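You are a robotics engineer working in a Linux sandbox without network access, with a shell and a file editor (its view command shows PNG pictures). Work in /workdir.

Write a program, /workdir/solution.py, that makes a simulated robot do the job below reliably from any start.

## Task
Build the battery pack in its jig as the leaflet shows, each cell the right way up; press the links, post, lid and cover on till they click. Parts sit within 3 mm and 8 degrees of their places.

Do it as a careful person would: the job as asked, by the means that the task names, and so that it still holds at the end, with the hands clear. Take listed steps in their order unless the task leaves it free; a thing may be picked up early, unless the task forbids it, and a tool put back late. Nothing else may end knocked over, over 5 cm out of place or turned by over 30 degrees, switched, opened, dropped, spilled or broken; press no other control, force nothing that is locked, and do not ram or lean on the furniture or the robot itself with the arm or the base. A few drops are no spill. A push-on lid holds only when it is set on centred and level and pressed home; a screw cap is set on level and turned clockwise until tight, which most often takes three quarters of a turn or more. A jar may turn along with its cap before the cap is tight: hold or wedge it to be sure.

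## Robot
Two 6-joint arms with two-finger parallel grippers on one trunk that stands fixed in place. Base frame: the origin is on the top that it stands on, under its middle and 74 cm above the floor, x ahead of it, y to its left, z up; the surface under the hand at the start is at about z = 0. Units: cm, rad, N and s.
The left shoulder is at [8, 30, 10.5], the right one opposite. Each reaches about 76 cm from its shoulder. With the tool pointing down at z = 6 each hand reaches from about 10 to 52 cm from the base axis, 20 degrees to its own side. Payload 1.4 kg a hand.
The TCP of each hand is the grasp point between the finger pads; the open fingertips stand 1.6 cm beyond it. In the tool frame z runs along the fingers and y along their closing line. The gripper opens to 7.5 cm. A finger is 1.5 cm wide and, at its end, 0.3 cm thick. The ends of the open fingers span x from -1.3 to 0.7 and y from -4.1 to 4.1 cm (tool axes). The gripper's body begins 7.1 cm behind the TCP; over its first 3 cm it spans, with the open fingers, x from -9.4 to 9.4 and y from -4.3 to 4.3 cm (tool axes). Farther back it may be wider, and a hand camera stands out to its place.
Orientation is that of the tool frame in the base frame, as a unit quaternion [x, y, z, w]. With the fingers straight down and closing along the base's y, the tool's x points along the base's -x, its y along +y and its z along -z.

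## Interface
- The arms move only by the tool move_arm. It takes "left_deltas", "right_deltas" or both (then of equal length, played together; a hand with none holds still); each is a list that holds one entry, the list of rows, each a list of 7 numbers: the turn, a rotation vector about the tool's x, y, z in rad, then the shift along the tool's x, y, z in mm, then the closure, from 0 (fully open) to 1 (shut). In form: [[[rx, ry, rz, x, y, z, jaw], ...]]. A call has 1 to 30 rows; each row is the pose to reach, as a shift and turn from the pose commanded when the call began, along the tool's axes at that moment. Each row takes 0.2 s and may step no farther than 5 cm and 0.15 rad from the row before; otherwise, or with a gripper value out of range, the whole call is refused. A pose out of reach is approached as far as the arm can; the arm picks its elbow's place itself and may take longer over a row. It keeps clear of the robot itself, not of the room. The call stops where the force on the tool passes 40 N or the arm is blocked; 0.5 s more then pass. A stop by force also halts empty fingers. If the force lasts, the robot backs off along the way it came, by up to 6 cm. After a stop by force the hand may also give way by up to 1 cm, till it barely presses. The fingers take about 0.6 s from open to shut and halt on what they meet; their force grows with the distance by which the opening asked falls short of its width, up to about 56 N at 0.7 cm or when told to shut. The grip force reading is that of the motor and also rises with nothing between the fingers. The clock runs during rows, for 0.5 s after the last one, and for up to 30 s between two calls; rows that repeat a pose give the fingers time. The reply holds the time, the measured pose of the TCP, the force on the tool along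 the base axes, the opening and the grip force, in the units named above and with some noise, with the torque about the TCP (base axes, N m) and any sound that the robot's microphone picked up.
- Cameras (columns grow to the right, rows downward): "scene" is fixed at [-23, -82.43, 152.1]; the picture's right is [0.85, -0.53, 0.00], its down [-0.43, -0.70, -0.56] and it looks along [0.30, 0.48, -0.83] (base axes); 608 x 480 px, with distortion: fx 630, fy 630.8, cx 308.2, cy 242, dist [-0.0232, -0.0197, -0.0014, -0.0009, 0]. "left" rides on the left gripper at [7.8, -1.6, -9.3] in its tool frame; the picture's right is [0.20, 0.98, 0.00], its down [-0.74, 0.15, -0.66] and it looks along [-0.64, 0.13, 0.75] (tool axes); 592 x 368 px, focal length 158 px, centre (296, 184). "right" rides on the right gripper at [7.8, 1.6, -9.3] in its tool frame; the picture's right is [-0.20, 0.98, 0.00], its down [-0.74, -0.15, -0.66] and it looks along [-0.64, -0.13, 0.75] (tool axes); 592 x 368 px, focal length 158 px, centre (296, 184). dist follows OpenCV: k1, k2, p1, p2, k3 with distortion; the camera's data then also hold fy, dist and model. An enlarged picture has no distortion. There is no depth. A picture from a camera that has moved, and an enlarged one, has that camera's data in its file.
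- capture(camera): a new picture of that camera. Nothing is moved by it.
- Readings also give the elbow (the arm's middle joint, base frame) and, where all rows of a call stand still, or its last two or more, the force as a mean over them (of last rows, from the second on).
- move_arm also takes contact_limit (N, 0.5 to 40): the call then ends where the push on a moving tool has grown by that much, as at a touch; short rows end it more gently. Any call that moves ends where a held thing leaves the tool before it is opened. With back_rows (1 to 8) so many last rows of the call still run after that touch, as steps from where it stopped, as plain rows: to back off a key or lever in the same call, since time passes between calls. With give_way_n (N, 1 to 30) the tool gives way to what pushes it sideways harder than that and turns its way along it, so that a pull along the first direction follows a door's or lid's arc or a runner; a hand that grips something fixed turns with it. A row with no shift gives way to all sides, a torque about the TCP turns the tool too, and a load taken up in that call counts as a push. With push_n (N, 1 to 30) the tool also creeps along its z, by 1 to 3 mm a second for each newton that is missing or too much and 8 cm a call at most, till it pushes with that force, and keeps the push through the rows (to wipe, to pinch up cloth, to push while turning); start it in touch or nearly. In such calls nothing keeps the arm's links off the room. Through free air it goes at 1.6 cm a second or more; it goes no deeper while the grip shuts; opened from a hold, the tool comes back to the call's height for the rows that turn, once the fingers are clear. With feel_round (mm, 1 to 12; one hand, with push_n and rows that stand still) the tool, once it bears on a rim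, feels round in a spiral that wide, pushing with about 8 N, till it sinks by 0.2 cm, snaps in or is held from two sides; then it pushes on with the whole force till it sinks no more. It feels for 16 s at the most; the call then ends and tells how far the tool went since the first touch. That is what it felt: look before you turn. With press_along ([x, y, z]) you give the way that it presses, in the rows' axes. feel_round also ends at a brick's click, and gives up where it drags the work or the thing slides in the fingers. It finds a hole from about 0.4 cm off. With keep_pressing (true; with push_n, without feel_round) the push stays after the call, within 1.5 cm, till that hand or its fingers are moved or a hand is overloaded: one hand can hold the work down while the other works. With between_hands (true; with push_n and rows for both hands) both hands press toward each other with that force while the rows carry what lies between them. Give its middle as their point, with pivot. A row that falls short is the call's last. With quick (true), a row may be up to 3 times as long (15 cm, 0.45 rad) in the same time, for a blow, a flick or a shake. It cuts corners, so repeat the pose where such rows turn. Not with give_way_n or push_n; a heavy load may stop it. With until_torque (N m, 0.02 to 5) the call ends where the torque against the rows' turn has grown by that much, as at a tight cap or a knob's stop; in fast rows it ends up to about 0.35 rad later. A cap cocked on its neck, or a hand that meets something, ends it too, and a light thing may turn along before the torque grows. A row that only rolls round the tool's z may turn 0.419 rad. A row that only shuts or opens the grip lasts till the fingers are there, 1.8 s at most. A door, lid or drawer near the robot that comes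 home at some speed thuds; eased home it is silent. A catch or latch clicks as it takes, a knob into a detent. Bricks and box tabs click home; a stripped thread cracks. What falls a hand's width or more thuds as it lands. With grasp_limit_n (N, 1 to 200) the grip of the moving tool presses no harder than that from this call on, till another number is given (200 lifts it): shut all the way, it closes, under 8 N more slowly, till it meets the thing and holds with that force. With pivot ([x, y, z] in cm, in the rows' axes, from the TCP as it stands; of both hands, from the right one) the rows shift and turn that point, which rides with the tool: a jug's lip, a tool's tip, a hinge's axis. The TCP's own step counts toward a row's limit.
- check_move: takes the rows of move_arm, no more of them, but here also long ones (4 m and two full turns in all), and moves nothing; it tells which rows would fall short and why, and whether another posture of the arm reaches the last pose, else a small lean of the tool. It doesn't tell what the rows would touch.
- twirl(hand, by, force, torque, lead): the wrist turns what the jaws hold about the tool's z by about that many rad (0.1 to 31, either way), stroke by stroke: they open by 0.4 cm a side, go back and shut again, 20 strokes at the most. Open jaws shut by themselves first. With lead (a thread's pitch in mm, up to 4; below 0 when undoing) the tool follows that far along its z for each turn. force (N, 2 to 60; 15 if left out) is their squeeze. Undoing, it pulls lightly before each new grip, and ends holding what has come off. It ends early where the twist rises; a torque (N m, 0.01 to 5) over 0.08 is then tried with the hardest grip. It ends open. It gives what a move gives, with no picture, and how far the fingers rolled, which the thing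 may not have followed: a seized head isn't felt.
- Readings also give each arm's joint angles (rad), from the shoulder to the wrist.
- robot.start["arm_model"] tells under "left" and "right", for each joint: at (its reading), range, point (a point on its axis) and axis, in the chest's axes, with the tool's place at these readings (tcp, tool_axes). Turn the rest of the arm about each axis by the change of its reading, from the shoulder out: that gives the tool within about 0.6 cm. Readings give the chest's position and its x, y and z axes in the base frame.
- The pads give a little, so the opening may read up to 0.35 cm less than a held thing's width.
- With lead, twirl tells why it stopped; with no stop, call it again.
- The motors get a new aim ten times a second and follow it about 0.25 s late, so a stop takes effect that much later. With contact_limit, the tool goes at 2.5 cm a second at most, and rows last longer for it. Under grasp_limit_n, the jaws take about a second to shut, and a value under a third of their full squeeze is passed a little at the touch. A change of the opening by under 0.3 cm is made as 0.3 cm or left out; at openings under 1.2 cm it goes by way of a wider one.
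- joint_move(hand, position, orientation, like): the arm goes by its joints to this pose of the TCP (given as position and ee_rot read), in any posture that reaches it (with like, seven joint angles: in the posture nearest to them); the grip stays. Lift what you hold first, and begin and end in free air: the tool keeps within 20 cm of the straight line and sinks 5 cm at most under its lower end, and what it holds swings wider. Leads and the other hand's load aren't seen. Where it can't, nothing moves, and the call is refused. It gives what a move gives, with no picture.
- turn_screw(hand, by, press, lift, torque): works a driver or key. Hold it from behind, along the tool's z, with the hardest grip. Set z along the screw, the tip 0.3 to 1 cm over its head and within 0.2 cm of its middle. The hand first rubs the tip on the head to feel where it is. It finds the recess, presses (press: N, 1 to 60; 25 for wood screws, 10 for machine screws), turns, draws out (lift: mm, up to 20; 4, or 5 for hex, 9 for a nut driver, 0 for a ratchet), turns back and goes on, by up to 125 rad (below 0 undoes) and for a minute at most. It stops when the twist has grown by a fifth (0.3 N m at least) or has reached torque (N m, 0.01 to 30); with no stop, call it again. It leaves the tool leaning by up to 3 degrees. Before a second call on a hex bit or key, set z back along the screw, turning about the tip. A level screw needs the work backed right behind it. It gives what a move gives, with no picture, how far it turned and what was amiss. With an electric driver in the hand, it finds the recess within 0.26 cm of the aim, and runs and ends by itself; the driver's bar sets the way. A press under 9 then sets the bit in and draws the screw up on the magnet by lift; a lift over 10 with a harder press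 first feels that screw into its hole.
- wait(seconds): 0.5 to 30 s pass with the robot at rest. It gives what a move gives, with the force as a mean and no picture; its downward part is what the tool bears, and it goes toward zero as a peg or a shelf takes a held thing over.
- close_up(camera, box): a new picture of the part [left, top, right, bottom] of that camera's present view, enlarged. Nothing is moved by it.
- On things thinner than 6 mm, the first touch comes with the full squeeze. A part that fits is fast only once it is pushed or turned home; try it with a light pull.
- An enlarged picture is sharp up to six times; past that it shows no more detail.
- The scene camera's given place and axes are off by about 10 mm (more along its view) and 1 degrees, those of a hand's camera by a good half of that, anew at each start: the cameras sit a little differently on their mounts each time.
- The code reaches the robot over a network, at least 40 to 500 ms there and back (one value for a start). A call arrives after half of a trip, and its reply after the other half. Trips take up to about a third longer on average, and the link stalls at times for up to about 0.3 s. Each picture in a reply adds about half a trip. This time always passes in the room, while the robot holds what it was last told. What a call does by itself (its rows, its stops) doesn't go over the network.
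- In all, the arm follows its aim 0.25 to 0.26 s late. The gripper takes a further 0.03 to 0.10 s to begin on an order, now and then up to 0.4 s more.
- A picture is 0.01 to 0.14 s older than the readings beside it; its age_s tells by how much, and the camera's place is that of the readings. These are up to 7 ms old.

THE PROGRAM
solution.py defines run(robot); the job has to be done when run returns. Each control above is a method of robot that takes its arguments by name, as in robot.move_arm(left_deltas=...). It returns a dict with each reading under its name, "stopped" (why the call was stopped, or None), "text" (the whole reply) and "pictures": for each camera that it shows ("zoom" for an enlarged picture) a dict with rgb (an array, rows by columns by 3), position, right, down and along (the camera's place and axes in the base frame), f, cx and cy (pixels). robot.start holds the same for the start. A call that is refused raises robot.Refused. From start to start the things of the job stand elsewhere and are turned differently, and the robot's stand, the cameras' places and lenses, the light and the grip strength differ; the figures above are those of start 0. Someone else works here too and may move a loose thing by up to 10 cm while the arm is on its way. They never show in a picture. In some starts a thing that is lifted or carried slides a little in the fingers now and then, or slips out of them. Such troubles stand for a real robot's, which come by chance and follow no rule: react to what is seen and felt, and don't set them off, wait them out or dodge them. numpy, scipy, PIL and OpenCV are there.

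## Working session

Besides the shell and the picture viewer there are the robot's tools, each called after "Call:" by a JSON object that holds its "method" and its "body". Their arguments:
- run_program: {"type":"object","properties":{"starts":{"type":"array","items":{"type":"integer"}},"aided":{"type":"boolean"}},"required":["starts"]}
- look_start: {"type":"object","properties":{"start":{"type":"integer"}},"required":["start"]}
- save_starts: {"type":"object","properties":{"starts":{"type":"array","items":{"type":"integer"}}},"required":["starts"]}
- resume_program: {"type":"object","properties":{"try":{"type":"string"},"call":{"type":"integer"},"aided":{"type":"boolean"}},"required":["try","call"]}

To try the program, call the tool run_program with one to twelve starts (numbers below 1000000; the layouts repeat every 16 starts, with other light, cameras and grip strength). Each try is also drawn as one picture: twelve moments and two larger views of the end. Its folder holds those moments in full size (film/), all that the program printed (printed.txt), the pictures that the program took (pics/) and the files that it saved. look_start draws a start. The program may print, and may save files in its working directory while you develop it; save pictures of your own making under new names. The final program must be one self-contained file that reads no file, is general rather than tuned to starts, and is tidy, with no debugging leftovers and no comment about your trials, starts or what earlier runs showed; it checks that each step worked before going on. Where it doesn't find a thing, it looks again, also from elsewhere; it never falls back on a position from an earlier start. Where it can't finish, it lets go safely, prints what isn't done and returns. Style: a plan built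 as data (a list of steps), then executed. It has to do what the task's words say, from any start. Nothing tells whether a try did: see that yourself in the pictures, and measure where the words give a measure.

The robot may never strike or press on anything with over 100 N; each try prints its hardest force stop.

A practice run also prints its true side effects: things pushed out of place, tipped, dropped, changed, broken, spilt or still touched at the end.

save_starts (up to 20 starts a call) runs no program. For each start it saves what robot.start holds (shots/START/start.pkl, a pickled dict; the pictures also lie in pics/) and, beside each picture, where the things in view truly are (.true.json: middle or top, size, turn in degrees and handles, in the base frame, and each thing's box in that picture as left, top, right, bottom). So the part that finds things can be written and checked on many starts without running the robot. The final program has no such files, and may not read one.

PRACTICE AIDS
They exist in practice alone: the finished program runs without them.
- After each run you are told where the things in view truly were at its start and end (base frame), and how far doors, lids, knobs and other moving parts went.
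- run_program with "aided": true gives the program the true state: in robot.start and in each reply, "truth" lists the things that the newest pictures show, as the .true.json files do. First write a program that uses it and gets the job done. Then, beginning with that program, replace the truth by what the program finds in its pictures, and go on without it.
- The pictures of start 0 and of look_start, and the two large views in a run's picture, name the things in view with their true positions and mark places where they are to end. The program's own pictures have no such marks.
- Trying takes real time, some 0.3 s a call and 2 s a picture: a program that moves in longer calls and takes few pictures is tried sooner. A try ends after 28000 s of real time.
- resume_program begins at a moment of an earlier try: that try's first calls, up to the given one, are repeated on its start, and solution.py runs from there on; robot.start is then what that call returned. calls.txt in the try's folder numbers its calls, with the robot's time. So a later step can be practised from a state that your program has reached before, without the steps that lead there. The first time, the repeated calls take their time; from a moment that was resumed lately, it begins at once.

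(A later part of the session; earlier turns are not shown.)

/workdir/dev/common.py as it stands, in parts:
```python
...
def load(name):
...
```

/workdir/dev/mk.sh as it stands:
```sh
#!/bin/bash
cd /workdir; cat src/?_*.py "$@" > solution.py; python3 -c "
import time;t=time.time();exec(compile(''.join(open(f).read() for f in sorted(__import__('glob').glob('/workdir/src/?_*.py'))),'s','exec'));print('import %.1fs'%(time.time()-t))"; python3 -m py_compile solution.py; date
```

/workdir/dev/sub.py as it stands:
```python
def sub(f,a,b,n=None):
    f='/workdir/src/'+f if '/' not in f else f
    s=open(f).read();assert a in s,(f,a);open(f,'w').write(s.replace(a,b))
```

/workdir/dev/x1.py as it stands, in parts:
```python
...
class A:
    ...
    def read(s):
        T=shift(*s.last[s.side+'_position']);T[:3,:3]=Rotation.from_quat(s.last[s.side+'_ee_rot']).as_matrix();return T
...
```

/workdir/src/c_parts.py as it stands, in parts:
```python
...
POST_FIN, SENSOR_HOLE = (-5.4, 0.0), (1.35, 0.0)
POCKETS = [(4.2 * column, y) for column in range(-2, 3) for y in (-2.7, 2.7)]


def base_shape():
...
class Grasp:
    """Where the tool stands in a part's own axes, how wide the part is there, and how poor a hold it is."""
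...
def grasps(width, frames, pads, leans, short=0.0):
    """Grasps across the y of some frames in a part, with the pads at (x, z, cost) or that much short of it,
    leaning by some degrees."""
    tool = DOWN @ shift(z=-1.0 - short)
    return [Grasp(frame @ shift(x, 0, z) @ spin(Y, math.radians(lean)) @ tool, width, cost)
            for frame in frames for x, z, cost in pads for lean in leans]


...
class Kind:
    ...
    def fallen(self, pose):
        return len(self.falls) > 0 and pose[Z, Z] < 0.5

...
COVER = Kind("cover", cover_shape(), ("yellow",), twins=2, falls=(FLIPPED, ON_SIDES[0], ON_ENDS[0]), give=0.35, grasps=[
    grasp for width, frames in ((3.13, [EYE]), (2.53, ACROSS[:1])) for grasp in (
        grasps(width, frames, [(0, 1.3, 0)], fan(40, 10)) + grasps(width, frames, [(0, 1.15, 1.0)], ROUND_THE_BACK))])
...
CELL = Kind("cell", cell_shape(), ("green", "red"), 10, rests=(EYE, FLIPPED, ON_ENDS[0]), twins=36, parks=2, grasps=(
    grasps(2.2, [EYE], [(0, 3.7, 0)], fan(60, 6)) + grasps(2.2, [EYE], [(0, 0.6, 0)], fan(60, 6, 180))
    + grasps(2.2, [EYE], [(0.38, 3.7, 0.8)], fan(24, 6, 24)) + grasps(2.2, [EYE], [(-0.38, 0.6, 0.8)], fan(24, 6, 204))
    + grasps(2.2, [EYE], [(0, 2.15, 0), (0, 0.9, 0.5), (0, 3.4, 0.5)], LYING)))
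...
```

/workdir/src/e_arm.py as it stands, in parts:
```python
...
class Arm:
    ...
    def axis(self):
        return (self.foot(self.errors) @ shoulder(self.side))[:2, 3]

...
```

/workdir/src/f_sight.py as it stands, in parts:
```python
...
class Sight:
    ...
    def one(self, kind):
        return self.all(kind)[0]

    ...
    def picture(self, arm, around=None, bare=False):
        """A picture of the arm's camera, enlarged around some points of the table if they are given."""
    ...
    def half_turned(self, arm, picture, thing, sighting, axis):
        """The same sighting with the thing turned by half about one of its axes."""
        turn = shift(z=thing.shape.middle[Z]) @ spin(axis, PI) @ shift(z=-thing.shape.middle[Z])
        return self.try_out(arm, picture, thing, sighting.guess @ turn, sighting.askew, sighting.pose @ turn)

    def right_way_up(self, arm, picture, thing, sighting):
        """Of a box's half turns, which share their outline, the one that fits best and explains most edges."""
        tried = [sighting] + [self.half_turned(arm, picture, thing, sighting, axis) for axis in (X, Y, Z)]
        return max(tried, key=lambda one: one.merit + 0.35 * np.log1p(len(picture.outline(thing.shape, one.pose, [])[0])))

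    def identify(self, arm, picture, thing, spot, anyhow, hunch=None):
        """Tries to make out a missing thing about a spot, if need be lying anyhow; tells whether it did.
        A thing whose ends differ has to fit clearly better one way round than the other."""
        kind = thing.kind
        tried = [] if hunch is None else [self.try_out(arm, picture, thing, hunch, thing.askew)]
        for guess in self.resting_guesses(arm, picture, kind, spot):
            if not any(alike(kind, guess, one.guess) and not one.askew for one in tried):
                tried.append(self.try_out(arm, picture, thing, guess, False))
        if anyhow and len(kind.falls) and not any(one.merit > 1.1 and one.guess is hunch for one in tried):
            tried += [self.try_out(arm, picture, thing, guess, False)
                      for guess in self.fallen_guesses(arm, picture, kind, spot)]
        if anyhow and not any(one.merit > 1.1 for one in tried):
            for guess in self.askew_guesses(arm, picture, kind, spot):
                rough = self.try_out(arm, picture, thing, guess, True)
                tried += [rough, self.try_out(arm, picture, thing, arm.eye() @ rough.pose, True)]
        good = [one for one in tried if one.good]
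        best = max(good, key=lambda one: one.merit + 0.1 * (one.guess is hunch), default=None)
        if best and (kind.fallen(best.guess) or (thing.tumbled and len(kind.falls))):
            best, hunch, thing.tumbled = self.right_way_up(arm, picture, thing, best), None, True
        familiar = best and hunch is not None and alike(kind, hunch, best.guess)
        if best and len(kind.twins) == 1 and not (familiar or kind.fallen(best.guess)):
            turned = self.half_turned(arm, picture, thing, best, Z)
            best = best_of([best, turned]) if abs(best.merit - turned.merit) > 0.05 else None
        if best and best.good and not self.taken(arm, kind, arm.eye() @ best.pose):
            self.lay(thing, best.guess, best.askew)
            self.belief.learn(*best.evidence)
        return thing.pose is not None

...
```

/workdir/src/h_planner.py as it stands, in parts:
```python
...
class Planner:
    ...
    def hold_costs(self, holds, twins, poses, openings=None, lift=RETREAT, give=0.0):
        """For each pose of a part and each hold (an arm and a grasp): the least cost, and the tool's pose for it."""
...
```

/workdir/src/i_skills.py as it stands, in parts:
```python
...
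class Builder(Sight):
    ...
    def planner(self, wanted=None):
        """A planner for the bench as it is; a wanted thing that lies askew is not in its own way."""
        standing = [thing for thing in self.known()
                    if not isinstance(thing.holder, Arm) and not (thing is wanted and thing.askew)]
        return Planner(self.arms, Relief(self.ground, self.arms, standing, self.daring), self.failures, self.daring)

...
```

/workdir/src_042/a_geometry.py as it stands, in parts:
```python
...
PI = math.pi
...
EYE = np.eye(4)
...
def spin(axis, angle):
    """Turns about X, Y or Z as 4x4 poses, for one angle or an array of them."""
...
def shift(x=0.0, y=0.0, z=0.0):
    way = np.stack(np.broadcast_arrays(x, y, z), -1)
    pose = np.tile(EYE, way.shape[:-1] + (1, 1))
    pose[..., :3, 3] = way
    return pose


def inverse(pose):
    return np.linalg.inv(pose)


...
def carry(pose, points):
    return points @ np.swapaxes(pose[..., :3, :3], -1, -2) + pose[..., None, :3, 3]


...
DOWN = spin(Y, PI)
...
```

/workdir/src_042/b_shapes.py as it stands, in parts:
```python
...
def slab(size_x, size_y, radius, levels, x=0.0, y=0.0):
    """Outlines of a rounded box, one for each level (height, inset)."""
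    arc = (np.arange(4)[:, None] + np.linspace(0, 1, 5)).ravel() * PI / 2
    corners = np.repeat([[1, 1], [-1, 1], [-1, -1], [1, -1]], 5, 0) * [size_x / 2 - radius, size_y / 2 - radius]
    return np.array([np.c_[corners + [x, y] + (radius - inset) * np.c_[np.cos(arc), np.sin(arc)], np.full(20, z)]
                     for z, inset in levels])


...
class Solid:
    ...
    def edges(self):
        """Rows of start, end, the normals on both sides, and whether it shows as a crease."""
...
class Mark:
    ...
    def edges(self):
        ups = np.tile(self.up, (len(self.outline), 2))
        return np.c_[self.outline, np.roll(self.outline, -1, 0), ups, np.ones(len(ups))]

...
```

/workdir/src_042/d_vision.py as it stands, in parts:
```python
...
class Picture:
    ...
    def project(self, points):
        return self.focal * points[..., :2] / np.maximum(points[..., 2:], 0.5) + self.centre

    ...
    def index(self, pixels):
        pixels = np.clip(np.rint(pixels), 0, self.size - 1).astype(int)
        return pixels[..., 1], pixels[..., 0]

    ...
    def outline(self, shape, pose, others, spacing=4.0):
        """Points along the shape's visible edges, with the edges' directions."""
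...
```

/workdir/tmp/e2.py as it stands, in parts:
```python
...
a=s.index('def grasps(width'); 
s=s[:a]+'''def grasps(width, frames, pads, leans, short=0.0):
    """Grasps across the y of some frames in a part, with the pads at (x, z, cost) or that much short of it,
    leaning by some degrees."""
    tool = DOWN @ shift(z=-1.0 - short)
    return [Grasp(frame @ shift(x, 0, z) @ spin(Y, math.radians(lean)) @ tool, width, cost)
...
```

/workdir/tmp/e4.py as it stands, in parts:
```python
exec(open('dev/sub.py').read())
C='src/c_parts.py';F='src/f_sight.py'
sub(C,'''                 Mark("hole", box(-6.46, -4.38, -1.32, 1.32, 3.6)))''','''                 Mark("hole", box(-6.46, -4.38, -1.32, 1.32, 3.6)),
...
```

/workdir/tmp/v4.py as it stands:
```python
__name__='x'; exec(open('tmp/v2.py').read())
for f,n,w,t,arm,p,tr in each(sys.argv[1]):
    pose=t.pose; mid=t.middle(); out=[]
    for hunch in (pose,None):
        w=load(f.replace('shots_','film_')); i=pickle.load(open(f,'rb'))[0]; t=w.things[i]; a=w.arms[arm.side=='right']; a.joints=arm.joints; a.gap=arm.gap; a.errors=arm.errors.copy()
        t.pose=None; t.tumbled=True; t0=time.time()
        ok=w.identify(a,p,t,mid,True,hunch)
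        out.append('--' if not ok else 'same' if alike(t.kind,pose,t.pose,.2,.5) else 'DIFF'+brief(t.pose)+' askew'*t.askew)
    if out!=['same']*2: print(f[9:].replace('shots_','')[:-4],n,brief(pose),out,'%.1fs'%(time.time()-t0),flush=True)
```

```bash
cd /workdir && cat > tmp/ed.py <<'EOF'
exec(open('dev/sub.py').read())
sub('src/f_sight.py','''        """Of a box's half turns, which share their outline, the one that fits best and explains most edges."""
        tried = [sighting] + [self.half_turned(arm, picture, thing, sighting, axis) for axis in (X, Y, Z)]
        return max(tried, key=lambda one: one.merit + 0.35 * np.log1p(len(picture.outline(thing.shape, one.pose, [])[0])))
''','''        """The best of a box's half turns, which share their outline. A mouth shows by being darker than its rim."""
        def shade(pose):
            rim, inside = picture.tint[..., 2][picture.index(picture.project(carry(pose, COVER_MOUTH)))]
            return np.mean(rim - inside) if thing.kind is COVER and inverse(pose)[Z, 3] < 0 else 0
        tried = [sighting] + [self.half_turned(arm, picture, thing, sighting, axis) for axis in (X, Y, Z)]
        return max(tried, key=lambda one: one.merit + 0.6 * shade(one.pose))
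''')
f='src/b_shapes.py' if 'POCKETS = ' in open('src/b_shapes.py').read() else 'src/c_parts.py'
sub(f,'''for y in (-2.7, 2.7)]
''','''for y in (-2.7, 2.7)]
COVER_MOUTH = slab(2.53, 3.13, 0.53, [(0, 0.12), (0, 0.36)])
''')
EOF
python3 tmp/ed.py; python3 tmp/v4.py 'runs/047_*/shots_c*' > tmp/o1.txt & python3 tmp/v2.py 'runs/047_*/shots_lid*' > tmp/o2.txt; wait; cat tmp/o1.txt tmp/o2.txt
```

```text
start0/cover_3_3 0 (36.46 -0.37 1.26 y-90.4 t90.0) ['DIFF(36.45 -2.47 1.27 y89.7 t90.1)', 'DIFF(36.46 -2.46 1.27 y89.8 t90.1)'] 1.4s
start0/cover_3_3 1 (36.46 -0.37 1.26 y-90.4 t90.0) ['DIFF(36.52 -2.63 1.27 y89.5 t89.9)', 'DIFF(36.52 -2.64 1.27 y89.5 t89.9)'] 2.0s
start0/cover_4_0 0 (20.46 14.49 0.03 y-90.1 t0.1) ['DIFF(20.49 14.54 2.22 y90.1 t179.8)', 'DIFF(20.51 14.54 2.20 y90.2 t179.9)'] 2.0s
start0/cover_4_0 1 (20.46 14.49 0.03 y-90.1 t0.1) ['DIFF(20.50 14.56 2.22 y89.9 t179.9)', 'DIFF(20.50 14.57 2.20 y89.8 t180.0)'] 3.3s
start0/cover_4_0 2 (20.46 14.49 0.03 y-90.1 t0.1) ['DIFF(20.48 14.42 2.22 y90.1 t179.8)', 'DIFF(20.50 14.43 2.20 y90.0 t179.9)'] 1.8s
start0/cover_4_0 3 (20.46 14.49 0.03 y-90.1 t0.1) ['DIFF(20.39 14.49 2.23 y89.7 t179.9)', 'DIFF(20.41 14.49 2.20 y-90.2 t179.9)'] 1.6s
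start0/cover_4_0 4 (20.46 14.49 0.03 y-90.1 t0.1) ['DIFF(20.44 14.53 2.22 y90.0 t179.9)', 'DIFF(20.46 14.53 2.20 y-89.9 t180.0)'] 1.8s
start5/cover_1_2 1 (20.42 13.77 1.57 y-90.6 t89.8) ['same', 'DIFF(21.43 12.70 1.57 y-177.0 t90.0)'] 2.0s
start5/cover_1_2 2 (20.42 13.77 1.57 y-90.6 t89.8) ['same', 'DIFF(20.58 13.53 0.00 y-179.5 t0.0)'] 1.9s
start5/cover_3_3 0 (20.52 13.39 1.26 y-150.0 t90.0) ['DIFF(18.60 12.26 1.27 y29.7 t89.9)', 'DIFF(18.60 12.26 1.27 y29.7 t89.9)'] 1.7s
start5/cover_3_3 1 (20.52 13.39 1.26 y-150.0 t90.0) ['DIFF(18.66 12.31 1.27 y29.7 t90.0)', 'DIFF(18.67 12.31 1.27 y29.7 t90.0)'] 1.3s
start5/cover_3_3 2 (20.52 13.39 1.26 y-150.0 t90.0) ['DIFF(18.77 12.40 1.26 y30.3 t90.0)', 'DIFF(18.78 12.40 1.26 y30.4 t90.0)'] 1.2s
start5/cover_3_3 3 (20.52 13.39 1.26 y-150.0 t90.0) ['DIFF(18.71 12.34 1.26 y30.5 t90.0)', 'DIFF(18.72 12.33 1.26 y30.7 t90.0)'] 1.7s
start5/cover_4_0 0 (43.51 0.53 0.00 y-149.8 t0.0) ['DIFF(43.34 0.52 2.20 y-149.0 t179.9)', 'DIFF(43.32 0.52 2.20 y31.1 t179.9)'] 1.2s
start5/cover_4_0 1 (43.51 0.53 0.00 y-149.8 t0.0) ['DIFF(43.39 0.64 2.20 y-149.7 t179.9)', 'DIFF(43.40 0.64 2.20 y30.4 t179.9)'] 1.1s
start0/lid_0_0 0 f357 1 y100.8 t0.1) T yNone tNone e1.00 p0.91 m1.45 | e0.99 p0.94 m1.46 | e0.99 p0.92 m1.45 | e0.77 p0.61 m1.08
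start0/lid_0_0 1 f292 1 y100.8 t0.1) T yNone tNone e1.00 p0.65 m1.32 | e0.94 p0.79 m1.34 | e0.94 p0.78 m1.33 | e0.85 p0.65 m1.18
start0/lid_0_0 2 f327 1 y100.8 t0.1) T yNone tNone e0.91 p0.78 m1.30 | e0.76 p0.77 m1.14 | e0.77 p0.75 m1.14 | e0.69 p0.38 m0.89
start0/lid_0_0 3 f693 1 y100.8 t0.1) T yNone tNone e0.94 p0.94 m1.41 | e0.95 p0.95 m1.43 | e0.95 p0.95 m1.42 | e0.78 p0.74 m1.15
start0/lid_0_0 4 f425 1 y100.8 t0.1) T yNone tNone e0.97 p0.91 m1.43 | e0.99 p0.95 m1.46 | e0.98 p0.93 m1.45 | e0.79 p0.65 m1.12
start0/lid_1_2 0 f266  y120.2 t90.1) T yNone tNone e0.85 p0.95 m1.33 | e0.71 p0.96 m1.19 | e0.73 p0.95 m1.20 | e0.60 p0.88 m1.04
start0/lid_1_2 1 f480  y120.2 t90.1) T yNone tNone e0.93 p0.85 m1.35 | e0.89 p0.96 m1.37 | e0.89 p0.96 m1.37 | e0.84 p0.86 m1.27
start0/lid_1_2 2 f422  y120.2 t90.1) T yNone tNone e0.95 p0.98 m1.44 | e0.87 p0.93 m1.33 | e0.85 p0.93 m1.31 | e0.96 p0.98 m1.46
start0/lid_1_2 3 f600  y120.2 t90.1) T yNone tNone e0.79 p0.93 m1.25 | e0.73 p0.95 m1.20 | e0.74 p0.95 m1.21 | e0.68 p0.91 m1.14
start0/lid_1_2 4 f441  y120.2 t90.1) T yNone tNone e0.95 p0.93 m1.42 | e0.94 p0.96 m1.42 | e0.93 p0.96 m1.41 | e0.82 p0.85 m1.24
start10/lid_0_0 0 f310 1 y121.1 t0.1) T yNone tNone e0.99 p0.59 m1.29 | e0.94 p0.78 m1.33 | e0.94 p0.77 m1.32 | e0.92 p0.74 m1.29
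start10/lid_0_0 1 f272 1 y121.1 t0.1) T yNone tNone e0.93 p0.45 m1.15 | e0.81 p0.46 m1.04 | e0.80 p0.45 m1.03 | e0.70 p0.18 m0.79
start10/lid_0_0 2 f807 1 y121.1 t0.1) T yNone tNone e0.98 p0.90 m1.43 | e0.95 p0.96 m1.44 | e0.95 p0.96 m1.43 | e0.80 p0.75 m1.18
start10/lid_0_0 3 f535 1 y121.1 t0.1) T yNone tNone e0.92 p0.89 m1.36 | e0.89 p0.94 m1.36 | e0.89 p0.93 m1.36 | e0.76 p0.70 m1.11
start5/lid_0_0 0 f425  y-162.3 t0.1) T yNone tNone e0.95 p0.78 m1.35 | e0.90 p0.83 m1.31 | e0.89 p0.82 m1.30 | e0.75 p0.58 m1.04
start5/lid_0_0 1 f274  y-162.3 t0.1) T yNone tNone e0.89 p0.84 m1.31 | e0.87 p0.90 m1.33 | e0.87 p0.91 m1.33 | e0.72 p0.47 m0.96
start5/lid_0_0 2 f292  y-162.3 t0.1) T yNone tNone e0.92 p0.36 m1.10 | e0.83 p0.41 m1.03 | e0.83 p0.40 m1.03 | e0.78 p0.30 m0.93
start5/lid_0_0 3 f534  y-162.3 t0.1) T yNone tNone e0.98 p0.87 m1.42 | e0.95 p0.92 m1.41 | e0.95 p0.89 m1.40 | e0.78 p0.67 m1.12
start5/lid_0_0 4 f604  y-162.3 t0.1) T yNone tNone e0.99 p0.79 m1.38 | e0.89 p0.95 m1.37 | e0.89 p0.93 m1.35 | e0.80 p0.73 m1.17
```

```bash
cd /workdir && cat > tmp/ed.py <<'EOF'
exec(open('dev/sub.py').read())
sub('src/f_sight.py','''        """The best of a box's half turns, which share their outline. A mouth shows by being darker than its rim."""
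        def shade(pose):
            rim, inside = picture.tint[..., 2][picture.index(picture.project(carry(pose, COVER_MOUTH)))]
            return np.mean(rim - inside) if thing.kind is COVER and inverse(pose)[Z, 3] < 0 else 0
''','''        """The best of a box's half turns, which share their outline. The top has more marks that could be
        missed; the cover's mouth shows by being darker than its rim."""
        def bonus(pose):
            rim, inside = picture.tint[..., 2][picture.index(picture.project(carry(pose, COVER_MOUTH)))]
            return 0.07 if inverse(pose)[Z, 3] > 0 else 0.7 * np.mean(rim - inside) * (thing.kind is COVER)
''')
sub('src/f_sight.py','0.6 * shade(one.pose)','bonus(one.pose)')
sub('src/f_sight.py','''        good = [one for one in tried if one.good]
        best = max(good, key=lambda one: one.merit + 0.1 * (one.guess is hunch), default=None)
''','''        best = max((one for one in tried if one.good), default=None, key=lambda one: (
            one.merit + 0.1 * (one.guess is hunch) - 0.15 * (kind.fallen(one.guess) and not thing.tumbled)))
''')
EOF
python3 tmp/ed.py; python3 tmp/v4.py 'runs/047_*/shots_lid*' > tmp/o1.txt &
cat > tmp/u5.py <<'EOF'
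exec(open('/workdir/dev/common.py').read())
w=load('runs/044_start1645/state_10.pkl'); w.daring=4; p=w.planner()
print([ (a.side,a.axis()) for a in w.arms])
fam={'old':[g for g in CELL.grasps],
 'l60':grasps(2.2,[EYE],[(0,2.15,0),(0,.9,0),(0,3.4,0)],[-120,-60,60,120]),
 'l45':grasps(2.2,[EYE],[(0,2.15,0),(0,.9,0),(0,3.4,0)],[-135,-45,45,135]),
 'tip':grasps(2.2,[EYE],[(0,.3,0),(0,4.0,0)],[-120,-105,-90,-75,-60,60,75,90,105,120]),
 'ends':[Grasp(shift(z=2.14)@spin(X,PI/2)@spin(Y,a)@DOWN@shift(z=-1.0),4.28,0) for a in (0,)]}
xs=range(20,-3,-2); ys=range(46,8,-2); res={}
for k,gs in fam.items():
    holds=[(a,g) for a in w.arms for g in gs]
    poses=np.array([shift(x,y)@spin(Z,np.arange(4)*PI/4)@CELL.rests[2] for x in xs for y in ys])
    res[k]=np.array([np.isfinite(p.hold_costs(holds,CELL.twins,P)[0].min(1)) for P in poses]).reshape(len(xs),len(ys),4)
    print(k,res[k].sum(),(res[k]&~res['old']).sum(),flush=True)
tot=np.any(list(res.values()),0)
for i,x in enumerate(xs): print('%3d'%x,' '.join(map(str,res['old'][i].sum(1))),' | ',' '.join(map(str,(res['old']|res['ends'])[i].sum(1))),' | ',' '.join(map(str,tot[i].sum(1))))
EOF
python3 tmp/u5.py; wait; cat tmp/o1.txt
```

```text
[('left', array([ 4.05 , 31.095])), ('right', array([  5.197, -28.689]))]
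old 616 0
l60 586 1
l45 370 0
tip 616 6
ends 456 10
 20 4 4 4 4 4 4 4 4 4 4 4 4 4 4 4 4 4 4 4  |  4 4 4 4 4 4 4 4 4 4 4 4 4 4 4 4 4 4 4  |  4 4 4 4 4 4 4 4 4 4 4 4 4 4 4 4 4 4 4
 18 4 4 4 4 4 4 4 4 4 4 4 4 4 4 4 4 4 4 4  |  4 4 4 4 4 4 4 4 4 4 4 4 4 4 4 4 4 4 4  |  4 4 4 4 4 4 4 4 4 4 4 4 4 4 4 4 4 4 4
 16 4 4 4 4 4 4 4 4 4 4 4 4 4 4 4 4 4 4 4  |  4 4 4 4 4 4 4 4 4 4 4 4 4 4 4 4 4 4 4  |  4 4 4 4 4 4 4 4 4 4 4 4 4 4 4 4 4 4 4
 14 4 4 4 4 4 4 4 4 4 4 4 4 4 4 4 4 4 4 4  |  4 4 4 4 4 4 4 4 4 4 4 4 4 4 4 4 4 4 4  |  4 4 4 4 4 4 4 4 4 4 4 4 4 4 4 4 4 4 4
 12 4 4 4 4 4 4 4 4 4 4 4 4 4 4 4 4 4 4 4  |  4 4 4 4 4 4 4 4 4 4 4 4 4 4 4 4 4 4 4  |  4 4 4 4 4 4 4 4 4 4 4 4 4 4 4 4 4 4 4
 10 4 4 4 4 4 4 3 1 3 4 4 4 4 4 4 4 4 4 4  |  4 4 4 4 4 4 3 1 3 4 4 4 4 4 4 4 4 4 4  |  4 4 4 4 4 4 4 2 3 4 4 4 4 4 4 4 4 4 4
  8 4 4 3 1 1 1 0 0 0 1 1 1 2 3 4 4 4 4 4  |  4 4 4 1 1 1 0 0 0 1 1 1 2 4 4 4 4 4 4  |  4 4 4 2 1 1 0 0 0 1 1 1 2 4 4 4 4 4 4
  6 4 4 2 0 0 0 0 0 0 0 0 0 0 2 4 4 4 4 4  |  4 4 2 0 0 0 0 0 0 0 0 0 0 3 4 4 4 4 4  |  4 4 2 0 0 0 0 0 0 0 0 0 0 3 4 4 4 4 4
  4 4 3 1 0 0 0 0 0 0 0 0 0 0 0 4 4 4 4 4  |  4 3 1 0 0 0 0 0 0 0 0 0 0 0 4 4 4 4 4  |  4 3 1 0 0 0 0 0 0 0 0 0 0 1 4 4 4 4 4
  2 4 3 1 0 0 0 0 0 0 0 0 0 0 0 3 4 4 4 3  |  4 3 1 0 0 0 0 0 0 0 0 0 0 0 3 4 4 4 4  |  4 3 1 0 0 0 0 0 0 0 0 0 0 0 3 4 4 4 4
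  0 4 2 1 0 0 0 0 0 0 0 0 0 0 0 1 3 4 3 2  |  4 2 1 0 0 0 0 0 0 0 0 0 0 0 1 4 4 4 3  |  4 2 1 0 0 0 0 0 0 0 0 0 0 0 2 4 4 4 3
 -2 3 1 0 0 0 0 0 0 0 0 0 0 0 0 2 4 3 3 1  |  4 1 0 0 0 0 0 0 0 0 0 0 0 0 2 4 4 4 1  |  4 1 0 0 0 0 0 0 0 0 0 0 0 0 2 4 4 4 2
start0/lid_1_2 2 (41.51 30.94 2.86 y120.2 t90.1) ['DIFF(41.51 30.93 2.86 y120.3 t89.9)', 'DIFF(41.52 30.94 2.87 y120.3 t89.9)'] 2.4s
start10/lid_0_0 0 (44.15 -32.06 -0.01 y121.1 t0.1) ['--', '--'] 2.6s
```

```bash
cd /workdir && awk 'length>120{print FILENAME": "FNR}' src/*.py; dev/mk.sh dev/hooks.py
```

```text
import 0.8s
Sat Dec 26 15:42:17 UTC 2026
```

Call:
{"method": "run_program", "body": {"starts": [1653,1656,1657,1658,1659,1660,1661,1662,1665,1667,1668,1671], "aided": true}}

```text
start 1653: the program ran to its end; ended at 989 s after 657 calls; force stops 0; side effects: none; picture: runs/048_start1653/film.png
truly, at the start (base frame, cm): pack base middle [17.6, 1.8, 2.7], turned -100.0 degrees; green cell middle [17.6, 25.7, 2.2], turned -93.0 degrees; green cell middle [26.4, 16.6, 2.5], turned -81.0 degrees; green cell middle [25.8, 20.7, 2.5], turned -81.0 degrees; green cell middle [27.1, 12.4, 2.5], turned -81.0 degrees; green cell middle [38.4, -3.9, 2.2], turned 126.0 degrees; green cell middle [30.5, 25.7, 2.5], turned -81.0 degrees; green cell middle [52.1, 13.8, 2.2], turned 10.0 degrees; green cell middle [31.1, 21.6, 2.5], turned -81.0 degrees; green cell middle [44.8, 11.0, 2.2], turned -146.0 degrees; green cell middle [33.1, 9.1, 2.5], turned -81.0 degrees; heat sensor middle [45.2, -20.9, 2.4], turned -81.0 degrees; cell link middle [31.1, -24.3, 0.5], turned 78.0 degrees; cell link middle [21.9, -11.3, 0.5], turned 158.0 degrees; cell link middle [14.9, -21.9, 0.5], turned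 69.0 degrees; cell link middle [38.8, -14.6, 0.5], turned -32.0 degrees
truly, at the end (base frame, cm): pack base middle [28.0, -8.0, 3.1], turned -81.0 degrees; green cell middle [27.7, -14.0, 2.9], turned 136.0 degrees; cell link middle [27.4, -12.6, 5.5], turned 99.0 degrees; terminal post middle [27.2, -3.1, 7.3], turned -81.0 degrees; pack lid middle [28.1, -8.4, 4.6], turned -81.0 degrees; contact cover middle [27.2, -3.1, 8.8], turned -81.0 degrees; hammer case middle [21.0, 42.6, 4.1], turned -81.0 degrees
plus-up cell 3: the fingers missed the cell

start 1656: the program ran to its end; ended at 966 s after 662 calls; force stops 0; side effects: none; picture: runs/048_start1656/film.png
truly, at the start (base frame, cm): pack base middle [45.5, -27.3, 2.7], turned -54.0 degrees; green cell middle [17.1, -13.8, 2.2], turned 19.0 degrees; green cell middle [31.4, -8.4, 2.5], turned -81.0 degrees; green cell middle [30.8, -4.3, 2.5], turned -81.0 degrees; green cell middle [32.1, -12.6, 2.5], turned -81.0 degrees; green cell middle [18.3, -19.4, 2.2], turned -125.0 degrees; green cell middle [35.5, 0.7, 2.5], turned -81.0 degrees; green cell middle [36.8, -7.6, 2.5], turned -81.0 degrees; green cell middle [36.1, -3.4, 2.5], turned -81.0 degrees; green cell middle [46.0, -14.8, 2.2], turned 132.0 degrees; green cell middle [38.1, -15.9, 2.5], turned -81.0 degrees; heat sensor middle [50.2, -45.9, 2.4], turned -81.0 degrees; cell link middle [51.4, -41.1, 0.5], turned 148.0 degrees; cell link middle [47.6, -73.1, 0.5], turned -154.0 degrees; cell link middle [43.0, -53.8, 0.5], turned 104.0 degrees; cell link middle [33.1, -49.9, 0.5], turned -103.0 degrees
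truly, at the end (base frame, cm): pack base middle [33.0, -33.1, 3.1], turned -81.0 degrees; terminal post middle [32.2, -28.1, 7.3], turned -81.0 degrees; pack lid middle [33.1, -33.5, 4.6], turned -81.0 degrees; contact cover middle [32.2, -28.1, 8.8], turned 99.0 degrees; hammer cage middle [20.1, 35.9, 2.2], turned -81.0 degrees; cam spring middle [29.2, 32.7, 0.9], turned -81.0 degrees; vane rotor middle [37.4, 35.1, 4.4], turned -81.0 degrees; motor sleeve middle [21.6, 26.5, 4.1], turned -81.0 degrees; drive anvil middle [38.3, 29.1, 4.3], turned 9.0 degrees; bronze end plate middle [23.4, 59.7, 0.6], turned -81.0 degrees; hammer pin middle [39.2, 23.7, 1.7], turned -81.0 degrees; hammer pin middle [39.8, 20.0, 1.7], turned -81.0 degrees; alloy end plate middle [22.4, 69.1, 0.6], turned -81.0 degrees; leaflet middle [57.2, 53.4, 13.3], turned -81.0 degrees; leaflet middle [67.0, -28.1, 13.3], turned -81.0 degrees

start 1657: the program ran to its end; ended at 1023 s after 694 calls; force stops 0; side effects: none; picture: runs/048_start1657/film.png
truly, at the start (base frame, cm): pack base middle [47.2, -12.4, 2.7], turned -82.0 degrees; green cell middle [38.8, 6.9, 2.2], turned -177.0 degrees; green cell middle [31.4, -8.4, 2.5], turned -81.0 degrees; green cell middle [21.1, -15.4, 2.2], turned 93.0 degrees; green cell middle [32.1, -12.6, 2.5], turned -81.0 degrees; green cell middle [43.2, -27.4, 2.2], turned -148.0 degrees; green cell middle [35.5, 0.7, 2.5], turned -81.0 degrees; green cell middle [36.8, -7.6, 2.5], turned -81.0 degrees; green cell middle [36.1, -3.4, 2.5], turned -81.0 degrees; green cell middle [37.4, -11.7, 2.5], turned -81.0 degrees; green cell middle [38.1, -15.9, 2.5], turned -81.0 degrees; heat sensor middle [50.2, -45.9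, 2.4], turned -81.0 degrees; cell link middle [46.7, -34.3, 0.5], turned -29.0 degrees; cell link middle [24.8, -46.5, 0.5], turned 83.0 degrees; cell link middle [38.5, -70.9, 0.5], turned 15.0 degrees; cell link middle [43.3, -46.5, 0.5], turned -92.0 degrees
truly, at the end (base frame, cm): pack base middle [33.0, -33.1, 3.1], turned -81.0 degrees; green cell middle [34.3, -33.3, 2.9], turned 85.0 degrees; green cell middle [32.6, -39.0, 2.9], turned 3.0 degrees; green cell middle [31.4, -31.0, 2.9], turned -132.0 degrees; green cell middle [34.0, -30.6, 2.9], turned -43.0 degrees; green cell middle [31.9, -33.7, 2.9], turned 31.0 degrees; green cell middle [32.3, -36.4, 2.9], turned 38.0 degrees; green cell middle [31.0, -28.3, 2.9], turned -77.0 degrees; green cell middle [33.6, -28.0, 2.9], turned -101.0 degrees; cell link middle [35.0, -37.3, 5.5], turned -81.0 degrees; cell link middle [34.2, -32.0, 5.5], turned 99.0 degrees; terminal post middle [32.3, -28.2, 7.3], turned -81.0 degrees; pack lid middle [33.1, -33.5, 4.6], turned -81.0 degrees; contact cover middle [32.3, -28.2, 8.8], turned -81.0 degrees; hammer case middle [26.0, 17.6, 4.1], turned -81.0 degrees; hammer pin middle [39.8, 20.0, 1.7], turned -81.0 degrees
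base into the jig: stopped in row 9 (right hand): the held thing left the tool; the commanded pose is now the measured one

start 1658: the program ran to its end; ended at 1160 s after 688 calls; force stops 0; side effects: none; picture: runs/048_start1658/film.png
truly, at the start (base frame, cm): pack base middle [41.9, 9.4, 2.7], turned -91.0 degrees; green cell middle [25.1, 34.9, 2.5], turned -81.0 degrees; green cell middle [26.4, 26.6, 2.5], turned -81.0 degrees; green cell middle [25.8, 30.7, 2.5], turned -81.0 degrees; green cell middle [27.1, 22.4, 2.5], turned -81.0 degrees; green cell middle [27.7, 18.3, 2.5], turned -81.0 degrees; green cell middle [30.5, 35.7, 2.5], turned -81.0 degrees; green cell middle [42.6, 29.7, 2.2], turned 28.0 degrees; green cell middle [31.1, 31.6, 2.5], turned -81.0 degrees; green cell middle [38.7, 23.5, 2.2], turned -111.0 degrees; green cell middle [33.1, 19.1, 2.5], turned -81.0 degrees; heat sensor middle [45.2, -10.9, 2.4], turned -81.0 degrees; cell link middle [34.1, -13.5, 0.5], turned 123.0 degrees; cell link middle [23.4, -13.0, 0.5], turned -7.0 degrees; cell link middle [12.5, -4.1, 0.5], turned 0.0 degrees; cell link middle [21.0, -28.1, 0.5], turned -179.0 degrees
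truly, at the end (base frame, cm): pack base middle [28.0, 1.9, 3.1], turned -81.0 degrees; terminal post middle [27.3, 6.9, 7.3], turned -80.0 degrees; pack lid middle [28.1, 1.6, 4.6], turned -81.0 degrees; contact cover middle [27.3, 6.9, 8.8], turned 99.0 degrees; hammer case middle [21.0, 52.6, 4.1], turned -81.0 degrees; hammer pin middle [34.8, 55.0, 1.7], turned -81.0 degrees; motor sleeve middle [16.6, 61.5, 4.1], turned -81.0 degrees; drive anvil middle [33.3, 64.1, 4.3], turned 9.0 degrees; cam spring middle [24.2, 67.7, 0.9], turned -81.0 degrees
plus-up cell 4: stopped in row 9 (left hand): the held thing left the tool; the commanded pose is now the measured one
link 2: the fingers missed the link

start 1659: the program ran to its end; ended at 1211 s after 734 calls; force stops 0; side effects: none; picture: runs/048_start1659/film.png
truly, at the start (base frame, cm): pack base middle [41.2, 8.2, 2.7], turned -74.0 degrees; green cell middle [17.0, 31.4, 2.2], turned -108.0 degrees; green cell middle [26.4, 26.6, 2.5], turned -81.0 degrees; green cell middle [14.7, 19.7, 2.2], turned 176.0 degrees; green cell middle [27.1, 22.4, 2.5], turned -81.0 degrees; green cell middle [30.5, 35.7, 2.5], turned -81.0 degrees; green cell middle [44.0, 19.8, 2.2], turned 59.0 degrees; green cell middle [31.1, 31.6, 2.5], turned -81.0 degrees; green cell middle [43.5, 25.2, 2.2], turned 127.0 degrees; green cell middle [33.1, 19.1, 2.5], turned -81.0 degrees; heat sensor middle [45.2, -10.9, 2.4], turned -81.0 degrees; cell link middle [41.1, -17.9, 0.5], turned -24.0 degrees; cell link middle [37.9, -22.9, 0.5], turned 8.0 degrees; cell link middle [22.0, -33.3, 0.5], turned -177.0 degrees; cell link middle [25.4, -15.5, 0.5], turned -56.0 degrees; terminal post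 middle [10.5, -14.3, 1.0], turned 61.0 degrees
truly, at the end (base frame, cm): green cell middle [30.2, -3.5, 2.9], turned 150.0 degrees; terminal post middle [27.2, 6.9, 7.3], turned -80.0 degrees; pack lid middle [28.1, 1.6, 4.6], turned -81.0 degrees; contact cover middle [27.2, 6.9, 8.8], turned 99.0 degrees; hammer case middle [21.0, 52.6, 4.1], turned -81.0 degrees; motor sleeve middle [16.6, 61.5, 4.1], turned -81.0 degrees; drive anvil middle [33.3, 64.1, 4.3], turned 9.0 degrees; cam spring middle [24.2, 67.7, 0.9], turned -81.0 degrees; hammer cage middle [15.1, 70.9, 2.2], turned -81.0 degrees; new rotor middle [37.0, -77.0, 6.3], turned -81.0 degrees
link 4: the fingers missed the link
link 4: the fingers met something on their way to the link
link 4: the fingers met something on their way to the link
link 4: the fingers met something on their way to the link
link 4: the fingers met something on their way to the link
lid: stopped in row 14 (right hand): the held thing left the tool; the commanded pose is now the measured one

start 1660: the program ran to its end; ended at 915 s after 654 calls; force stops 0; side effects: none; picture: runs/048_start1660/film.png
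truly, at the start (base frame, cm): pack base middle [47.8, -24.6, 2.7], turned 105.0 degrees; green cell middle [14.4, -8.0, 2.2], turned -161.0 degrees; green cell middle [31.4, -8.4, 2.5], turned -81.0 degrees; green cell middle [30.8, -4.3, 2.5], turned -81.0 degrees; green cell middle [32.1, -12.6, 2.5], turned -81.0 degrees; green cell middle [24.2, -22.5, 2.2], turned -17.0 degrees; green cell middle [35.5, 0.7, 2.5], turned -81.0 degrees; green cell middle [48.0, -5.7, 2.2], turned -124.0 degrees; green cell middle [36.1, -3.4, 2.5], turned -81.0 degrees; green cell middle [48.1, -13.0, 2.2], turned -16.0 degrees; green cell middle [38.1, -15.9, 2.5], turned -81.0 degrees; heat sensor middle [50.2, -45.9, 2.4], turned -81.0 degrees; cell link middle [19.6, -44.0, 0.5], turned -138.0 degrees; cell link middle [45.5, -49.6, 0.5], turned -11.0 degrees; cell link middle [59.2, -56.7, 0.5], turned 131.0 degrees; cell link middle [35.3, -49.2, 0.5], turned -11.0 degrees
truly, at the end (base frame, cm): pack base middle [33.0, -33.1, 3.1], turned -81.0 degrees; terminal post middle [32.2, -28.2, 7.3], turned -82.0 degrees; pack lid middle [33.0, -33.5, 4.6], turned -81.0 degrees; contact cover middle [32.2, -28.2, 8.8], turned -80.0 degrees; hammer cage middle [20.1, 35.9, 2.2], turned -81.0 degrees; cam spring middle [29.2, 32.7, 0.9], turned -81.0 degrees; vane rotor middle [37.4, 35.1, 4.4], turned -81.0 degrees; motor sleeve middle [21.6, 26.5, 4.1], turned -81.0 degrees; drive anvil middle [38.3, 29.1, 4.3], turned 9.0 degrees; bronze end plate middle [23.4, 59.7, 0.6], turned -81.0 degrees; hammer pin middle [39.2, 23.7, 1.7], turned -81.0 degrees; hammer pin middle [39.8, 20.0, 1.7], turned -81.0 degrees; alloy end plate middle [22.4, 69.1, 0.6], turned -81.0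 degrees; leaflet middle [57.2, 53.4, 13.3], turned -81.0 degrees; leaflet middle [67.1, -30.5, 13.3], turned -81.0 degrees

start 1661: the program ran to its end; ended at 1848 s after 838 calls; force stops 0; side effects: none; picture: runs/048_start1661/film.png
truly, at the start (base frame, cm): pack base middle [44.0, -22.7, 2.7], turned 2.0 degrees; green cell middle [17.7, 4.5, 2.2], turned 34.0 degrees; green cell middle [31.4, -8.4, 2.5], turned -81.0 degrees; green cell middle [30.8, -4.3, 2.5], turned -81.0 degrees; green cell middle [32.1, -12.6, 2.5], turned -81.0 degrees; green cell middle [32.7, -16.7, 2.5], turned -81.0 degrees; green cell middle [35.5, 0.7, 2.5], turned -81.0 degrees; green cell middle [44.0, -11.1, 2.2], turned 102.0 degrees; green cell middle [36.1, -3.4, 2.5], turned -81.0 degrees; green cell middle [37.4, -11.7, 2.5], turned -81.0 degrees; green cell middle [38.1, -15.9, 2.5], turned -81.0 degrees; heat sensor middle [50.2, -45.9, 2.4], turned -81.0 degrees; cell link middle [40.5, -56.8, 0.5], turned 20.0 degrees; cell link middle [32.1, -58.2, 0.5], turned 46.0 degrees; cell link middle [48.8, -61.9, 0.5], turned -57.0 degrees; cell link middle [42.3, -66.6, 0.5], turned 95.0 degrees
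truly, at the end (base frame, cm): pack base middle [33.1, -33.1, 3.1], turned -81.0 degrees; green cell middle [31.0, -28.4, 2.9], turned 65.0 degrees; green cell middle [32.2, -36.4, 2.9], turned 33.0 degrees; green cell middle [31.8, -33.8, 2.9], turned -49.0 degrees; green cell middle [16.7, -0.2, 1.1], turned 0.0 degrees; green cell middle [32.7, -39.0, 2.9], turned -70.0 degrees; green cell middle [34.4, -33.3, 2.9], turned -104.0 degrees; green cell middle [34.0, -30.6, 2.9], turned 87.0 degrees; green cell middle [33.6, -28.0, 2.9], turned -27.0 degrees; green cell middle [34.8, -36.0, 2.9], turned -173.0 degrees; green cell middle [31.5, -31.0, 2.9], turned -144.0 degrees; heat sensor middle [33.4, -34.8, 3.7], turned 96.0 degrees; cell link middle [40.5, -56.8, 0.5], turned 20.0 degrees; cell link middle [32.1, -58.2, 0.5], turned 46.0 degrees; cell link middle [48.8, -61.9, 0.5], turned -57.0 degrees; cell link middle [42.3, -66.6, 0.5], turned 95.0 degrees
minus-up cell 5: stopped in row 13 (right hand): the held thing left the tool; the commanded pose is now the measured one
Stopped: too many tries. Not done: minus-up cell 5, link 1, link 2, link 3, link 4, terminal post, lid, contact cover.

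start 1662: the program ran to its end; ended at 1058 s after 680 calls; force stops 0; side effects: none; picture: runs/048_start1662/film.png
truly, at the start (base frame, cm): pack base middle [41.3, 5.1, 2.7], turned -95.0 degrees; green cell middle [15.1, 21.6, 2.2], turned -57.0 degrees; green cell middle [25.8, 25.7, 2.5], turned -81.0 degrees; green cell middle [27.1, 17.4, 2.5], turned -81.0 degrees; green cell middle [27.7, 13.3, 2.5], turned -81.0 degrees; green cell middle [30.5, 30.7, 2.5], turned -81.0 degrees; green cell middle [31.8, 22.4, 2.5], turned -81.0 degrees; green cell middle [31.1, 26.6, 2.5], turned -81.0 degrees; green cell middle [40.9, 24.2, 2.2], turned -9.0 degrees; green cell middle [33.1, 14.1, 2.5], turned -81.0 degrees; heat sensor middle [45.2, -15.9, 2.4], turned -81.0 degrees; cell link middle [38.0, -8.5, 0.5], turned 135.0 degrees; cell link middle [26.7, -23.5, 0.5], turned 86.0 degrees; cell link middle [39.1, -16.2, 0.5], turned 17.0 degrees; terminal post middle [12.7, -14.2, 1.0], turned -94.0 degrees; pack lid middle [38.6, -31.3, 1.8], turned 157.0 degrees
truly, at the end (base frame, cm): pack base middle [28.0, -3.1, 3.1], turned -81.0 degrees; green cell middle [27.6, -9.0, 2.9], turned -147.0 degrees; green cell middle [30.2, -8.6, 2.9], turned -144.0 degrees; green cell middle [25.9, 1.7, 2.9], turned -125.0 degrees; green cell middle [27.2, -6.3, 2.9], turned -109.0 degrees; green cell middle [26.8, -3.7, 2.9], turned -127.0 degrees; green cell middle [28.5, 2.1, 2.9], turned -131.0 degrees; green cell middle [28.9, -0.6, 2.9], turned -101.0 degrees; green cell middle [29.3, -3.3, 2.9], turned 157.0 degrees; green cell middle [29.7, -5.9, 2.9], turned -104.0 degrees; green cell middle [26.3, -1.0, 2.9], turned 150.0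 degrees; heat sensor middle [28.2, -4.8, 3.7], turned 19.0 degrees; cell link middle [29.1, -1.9, 5.5], turned 98.0 degrees; cell link middle [26.6, -2.3, 5.5], turned 98.0 degrees; terminal post middle [27.2, 1.9, 7.3], turned -81.0 degrees; pack lid middle [28.1, -3.4, 4.6], turned -82.0 degrees

start 1665: the program ran to its end; ended at 1087 s after 705 calls; force stops 0; side effects: none; picture: runs/048_start1665/film.png
truly, at the start (base frame, cm): pack base middle [38.0, 5.0, 2.7], turned -95.0 degrees; green cell middle [26.4, 26.6, 2.5], turned -81.0 degrees; green cell middle [14.3, 26.4, 2.2], turned 175.0 degrees; green cell middle [27.1, 22.4, 2.5], turned -81.0 degrees; green cell middle [27.7, 18.3, 2.5], turned -81.0 degrees; green cell middle [30.5, 35.7, 2.5], turned -81.0 degrees; green cell middle [31.8, 27.4, 2.5], turned -81.0 degrees; green cell middle [31.2, 31.6, 2.5], turned -84.0 degrees; green cell middle [32.4, 23.3, 2.5], turned -81.0 degrees; green cell middle [33.1, 19.1, 2.5], turned -81.0 degrees; heat sensor middle [45.2, -10.9, 2.4], turned -81.0 degrees; cell link middle [16.5, -5.1, 0.5], turned 133.0 degrees; cell link middle [20.1, -18.3, 0.5], turned 36.0 degrees; cell link middle [23.8, -25.2, 0.5], turned 114.0 degrees; cell link middle [45.6, 0.7, 0.5], turned -116.0 degrees; terminal post middle [7.0, -15.8, 1.0], turned 11.0 degrees
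truly, at the end (base frame, cm): pack base middle [28.0, 2.0, 3.1], turned -81.0 degrees; green cell middle [29.8, -0.9, 2.9], turned -144.0 degrees; green cell middle [28.5, 7.1, 2.9], turned -157.0 degrees; green cell middle [27.7, -4.0, 2.9], turned -142.0 degrees; green cell middle [26.4, 4.0, 2.9], turned 126.0 degrees; green cell middle [29.0, 4.4, 2.9], turned -140.0 degrees; green cell middle [29.4, 1.8, 2.9], turned -98.0 degrees; green cell middle [26.8, 1.4, 2.9], turned -106.0 degrees; green cell middle [27.2, -1.3, 2.9], turned -136.0 degrees; green cell middle [26.0, 6.7, 2.9], turned -16.0 degrees; green cell middle [30.2, -3.5, 2.9], turned 150.0 degrees; heat sensor middle [28.3, 0.3, 3.7], turned -57.0 degrees; cell link middle [29.2, 3.1, 5.5], turned 99.0 degrees; cell link middle [30.0, -2.2, 5.5], turned 99.0 degrees; cell link middle [26.6, 2.7, 5.5], turned -82.0 degrees; cell link middle [27.4, -2.6, 5.5], turned 99.0 degrees

start 1667: the program ran to its end; ended at 1170 s after 671 calls; force stops 0; side effects: none; picture: runs/048_start1667/film.png
truly, at the start (base frame, cm): pack base middle [38.9, 12.5, 2.7], turned -7.0 degrees; green cell middle [30.3, 41.6, 2.2], turned 3.0 degrees; green cell middle [26.4, 26.6, 2.5], turned -81.0 degrees; green cell middle [14.1, 24.3, 2.2], turned 128.0 degrees; green cell middle [27.1, 22.4, 2.5], turned -81.0 degrees; green cell middle [27.7, 18.3, 2.5], turned -81.0 degrees; green cell middle [30.5, 35.7, 2.5], turned -81.0 degrees; green cell middle [31.8, 27.4, 2.5], turned -81.0 degrees; green cell middle [31.1, 31.6, 2.5], turned -81.0 degrees; green cell middle [43.4, 24.0, 2.2], turned -164.0 degrees; green cell middle [33.1, 19.1, 2.5], turned -81.0 degrees; heat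 sensor middle [45.2, -10.9, 2.4], turned -81.0 degrees; cell link middle [33.1, -18.4, 0.5], turned -21.0 degrees; cell link middle [15.4, -20.6, 0.5], turned -172.0 degrees; cell link middle [22.1, -11.9, 0.5], turned 173.0 degrees; cell link middle [54.2, -26.6, 0.5], turned 98.0 degrees
truly, at the end (base frame, cm): pack base middle [28.0, 1.9, 3.1], turned -81.0 degrees; terminal post middle [27.3, 6.9, 7.3], turned -79.0 degrees; pack lid middle [28.1, 1.5, 4.6], turned -81.0 degrees; contact cover middle [27.3, 6.9, 8.8], turned -81.0 degrees; hammer case middle [21.0, 52.6, 4.1], turned -81.0 degrees; hammer pin middle [34.8, 55.0, 1.7], turned -81.0 degrees; hammer pin middle [34.2, 58.7, 1.7], turned -81.0 degrees; motor sleeve middle [16.6, 61.5, 4.1], turned -81.0 degrees; cam spring middle [24.2, 67.7, 0.9], turned -81.0 degrees; hammer cage middle [15.1, 70.9, 2.2], turned -81.0 degrees

start 1668: the program ran to its end; ended at 970 s after 652 calls; force stops 0; side effects: none; picture: runs/048_start1668/film.png
truly, at the start (base frame, cm): pack base middle [42.7, -3.8, 2.7], turned -99.0 degrees; green cell middle [11.1, 12.7, 2.2], turned 26.0 degrees; green cell middle [26.4, 16.6, 2.5], turned -81.0 degrees; green cell middle [10.1, 19.3, 2.2], turned 153.0 degrees; green cell middle [27.1, 12.4, 2.5], turned -81.0 degrees; green cell middle [27.7, 8.3, 2.5], turned -81.0 degrees; green cell middle [30.5, 25.7, 2.5], turned -81.0 degrees; green cell middle [31.8, 17.4, 2.5], turned -81.0 degrees; green cell middle [31.1, 21.6, 2.5], turned -81.0 degrees; green cell middle [32.4, 13.3, 2.5], turned -81.0 degrees; green cell middle [33.1, 9.1, 2.5], turned -81.0 degrees; heat sensor middle [45.2, -20.9, 2.4], turned -81.0 degrees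; cell link middle [10.0, -11.7, 0.5], turned 116.0 degrees; cell link middle [32.8, -42.9, 0.5], turned -78.0 degrees; cell link middle [38.3, -28.4, 0.5], turned 70.0 degrees; cell link middle [16.2, -22.1, 0.5], turned -153.0 degrees
truly, at the end (base frame, cm): pack base middle [28.0, -8.1, 3.1], turned -81.0 degrees; terminal post middle [27.2, -3.1, 7.3], turned -81.0 degrees; pack lid middle [28.1, -8.4, 4.6], turned -81.0 degrees; contact cover middle [27.2, -3.1, 8.8], turned 99.0 degrees; hammer case middle [21.0, 42.6, 4.1], turned -81.0 degrees
plus-up cell 5: the arm fell short
plus-up cell 5: the arm fell short

start 1671: the program ran to its end; ended at 1037 s after 727 calls; force stops 0; side effects: none; picture: runs/048_start1671/film.png
truly, at the start (base frame, cm): pack base middle [41.9, 8.7, 2.7], turned -55.0 degrees; green cell middle [13.4, 30.1, 2.2], turned 162.0 degrees; green cell middle [26.4, 26.6, 2.5], turned -81.0 degrees; green cell middle [6.7, 17.6, 2.2], turned 137.0 degrees; green cell middle [27.1, 22.4, 2.5], turned -81.0 degrees; green cell middle [26.0, 10.9, 2.6], turned 150.0 degrees; green cell middle [30.5, 35.7, 2.5], turned -81.0 degrees; green cell middle [31.8, 27.4, 2.5], turned -81.0 degrees; green cell middle [31.1, 31.6, 2.5], turned -81.0 degrees; green cell middle [40.8, 22.1, 2.2], turned 37.0 degrees; green cell middle [33.1, 19.1, 2.5], turned -81.0 degrees; heat sensor middle [45.2, -10.9, 2.4], turned -81.0 degrees; cell link middle [33.3, -24.6, 0.5], turned 18.0 degrees; cell link middle [12.3, -13.8, 0.5], turned 178.0 degrees; cell link middle [29.8, -13.0, 0.5], turned -68.0 degrees; cell link middle [10.7, -1.7, 0.5], turned -101.0 degrees
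truly, at the end (base frame, cm): pack base middle [28.0, 2.0, 3.1], turned -81.0 degrees; cell link middle [27.4, -2.6, 5.5], turned 98.0 degrees; terminal post middle [27.3, 6.9, 7.3], turned -80.0 degrees; pack lid middle [28.1, 1.6, 4.6], turned -81.0 degrees; contact cover middle [27.3, 6.9, 8.8], turned -81.0 degrees; hammer case middle [21.0, 52.6, 4.1], turned -81.0 degrees; hammer pin middle [34.8, 55.0, 1.7], turned -81.0 degrees; hammer pin middle [34.2, 58.7, 1.7], turned -81.0 degrees; motor sleeve middle [16.6, 61.5, 4.1], turned -81.0 degrees; drive anvil middle [33.3, 64.1, 4.3], turned 9.0 degrees; cam spring middle [24.2, 67.7, 0.9], turned -81.0 degrees; vane rotor middle [32.4, 70.1, 4.4], turned -81.0 degrees; hammer cage middle [15.1, 70.9, 2.2], turned -81.0 degrees; new rotor middle [37.0, -77.0, 6.3], turned -81.0 degrees
plus-up cell 5: the cell does not go home
```

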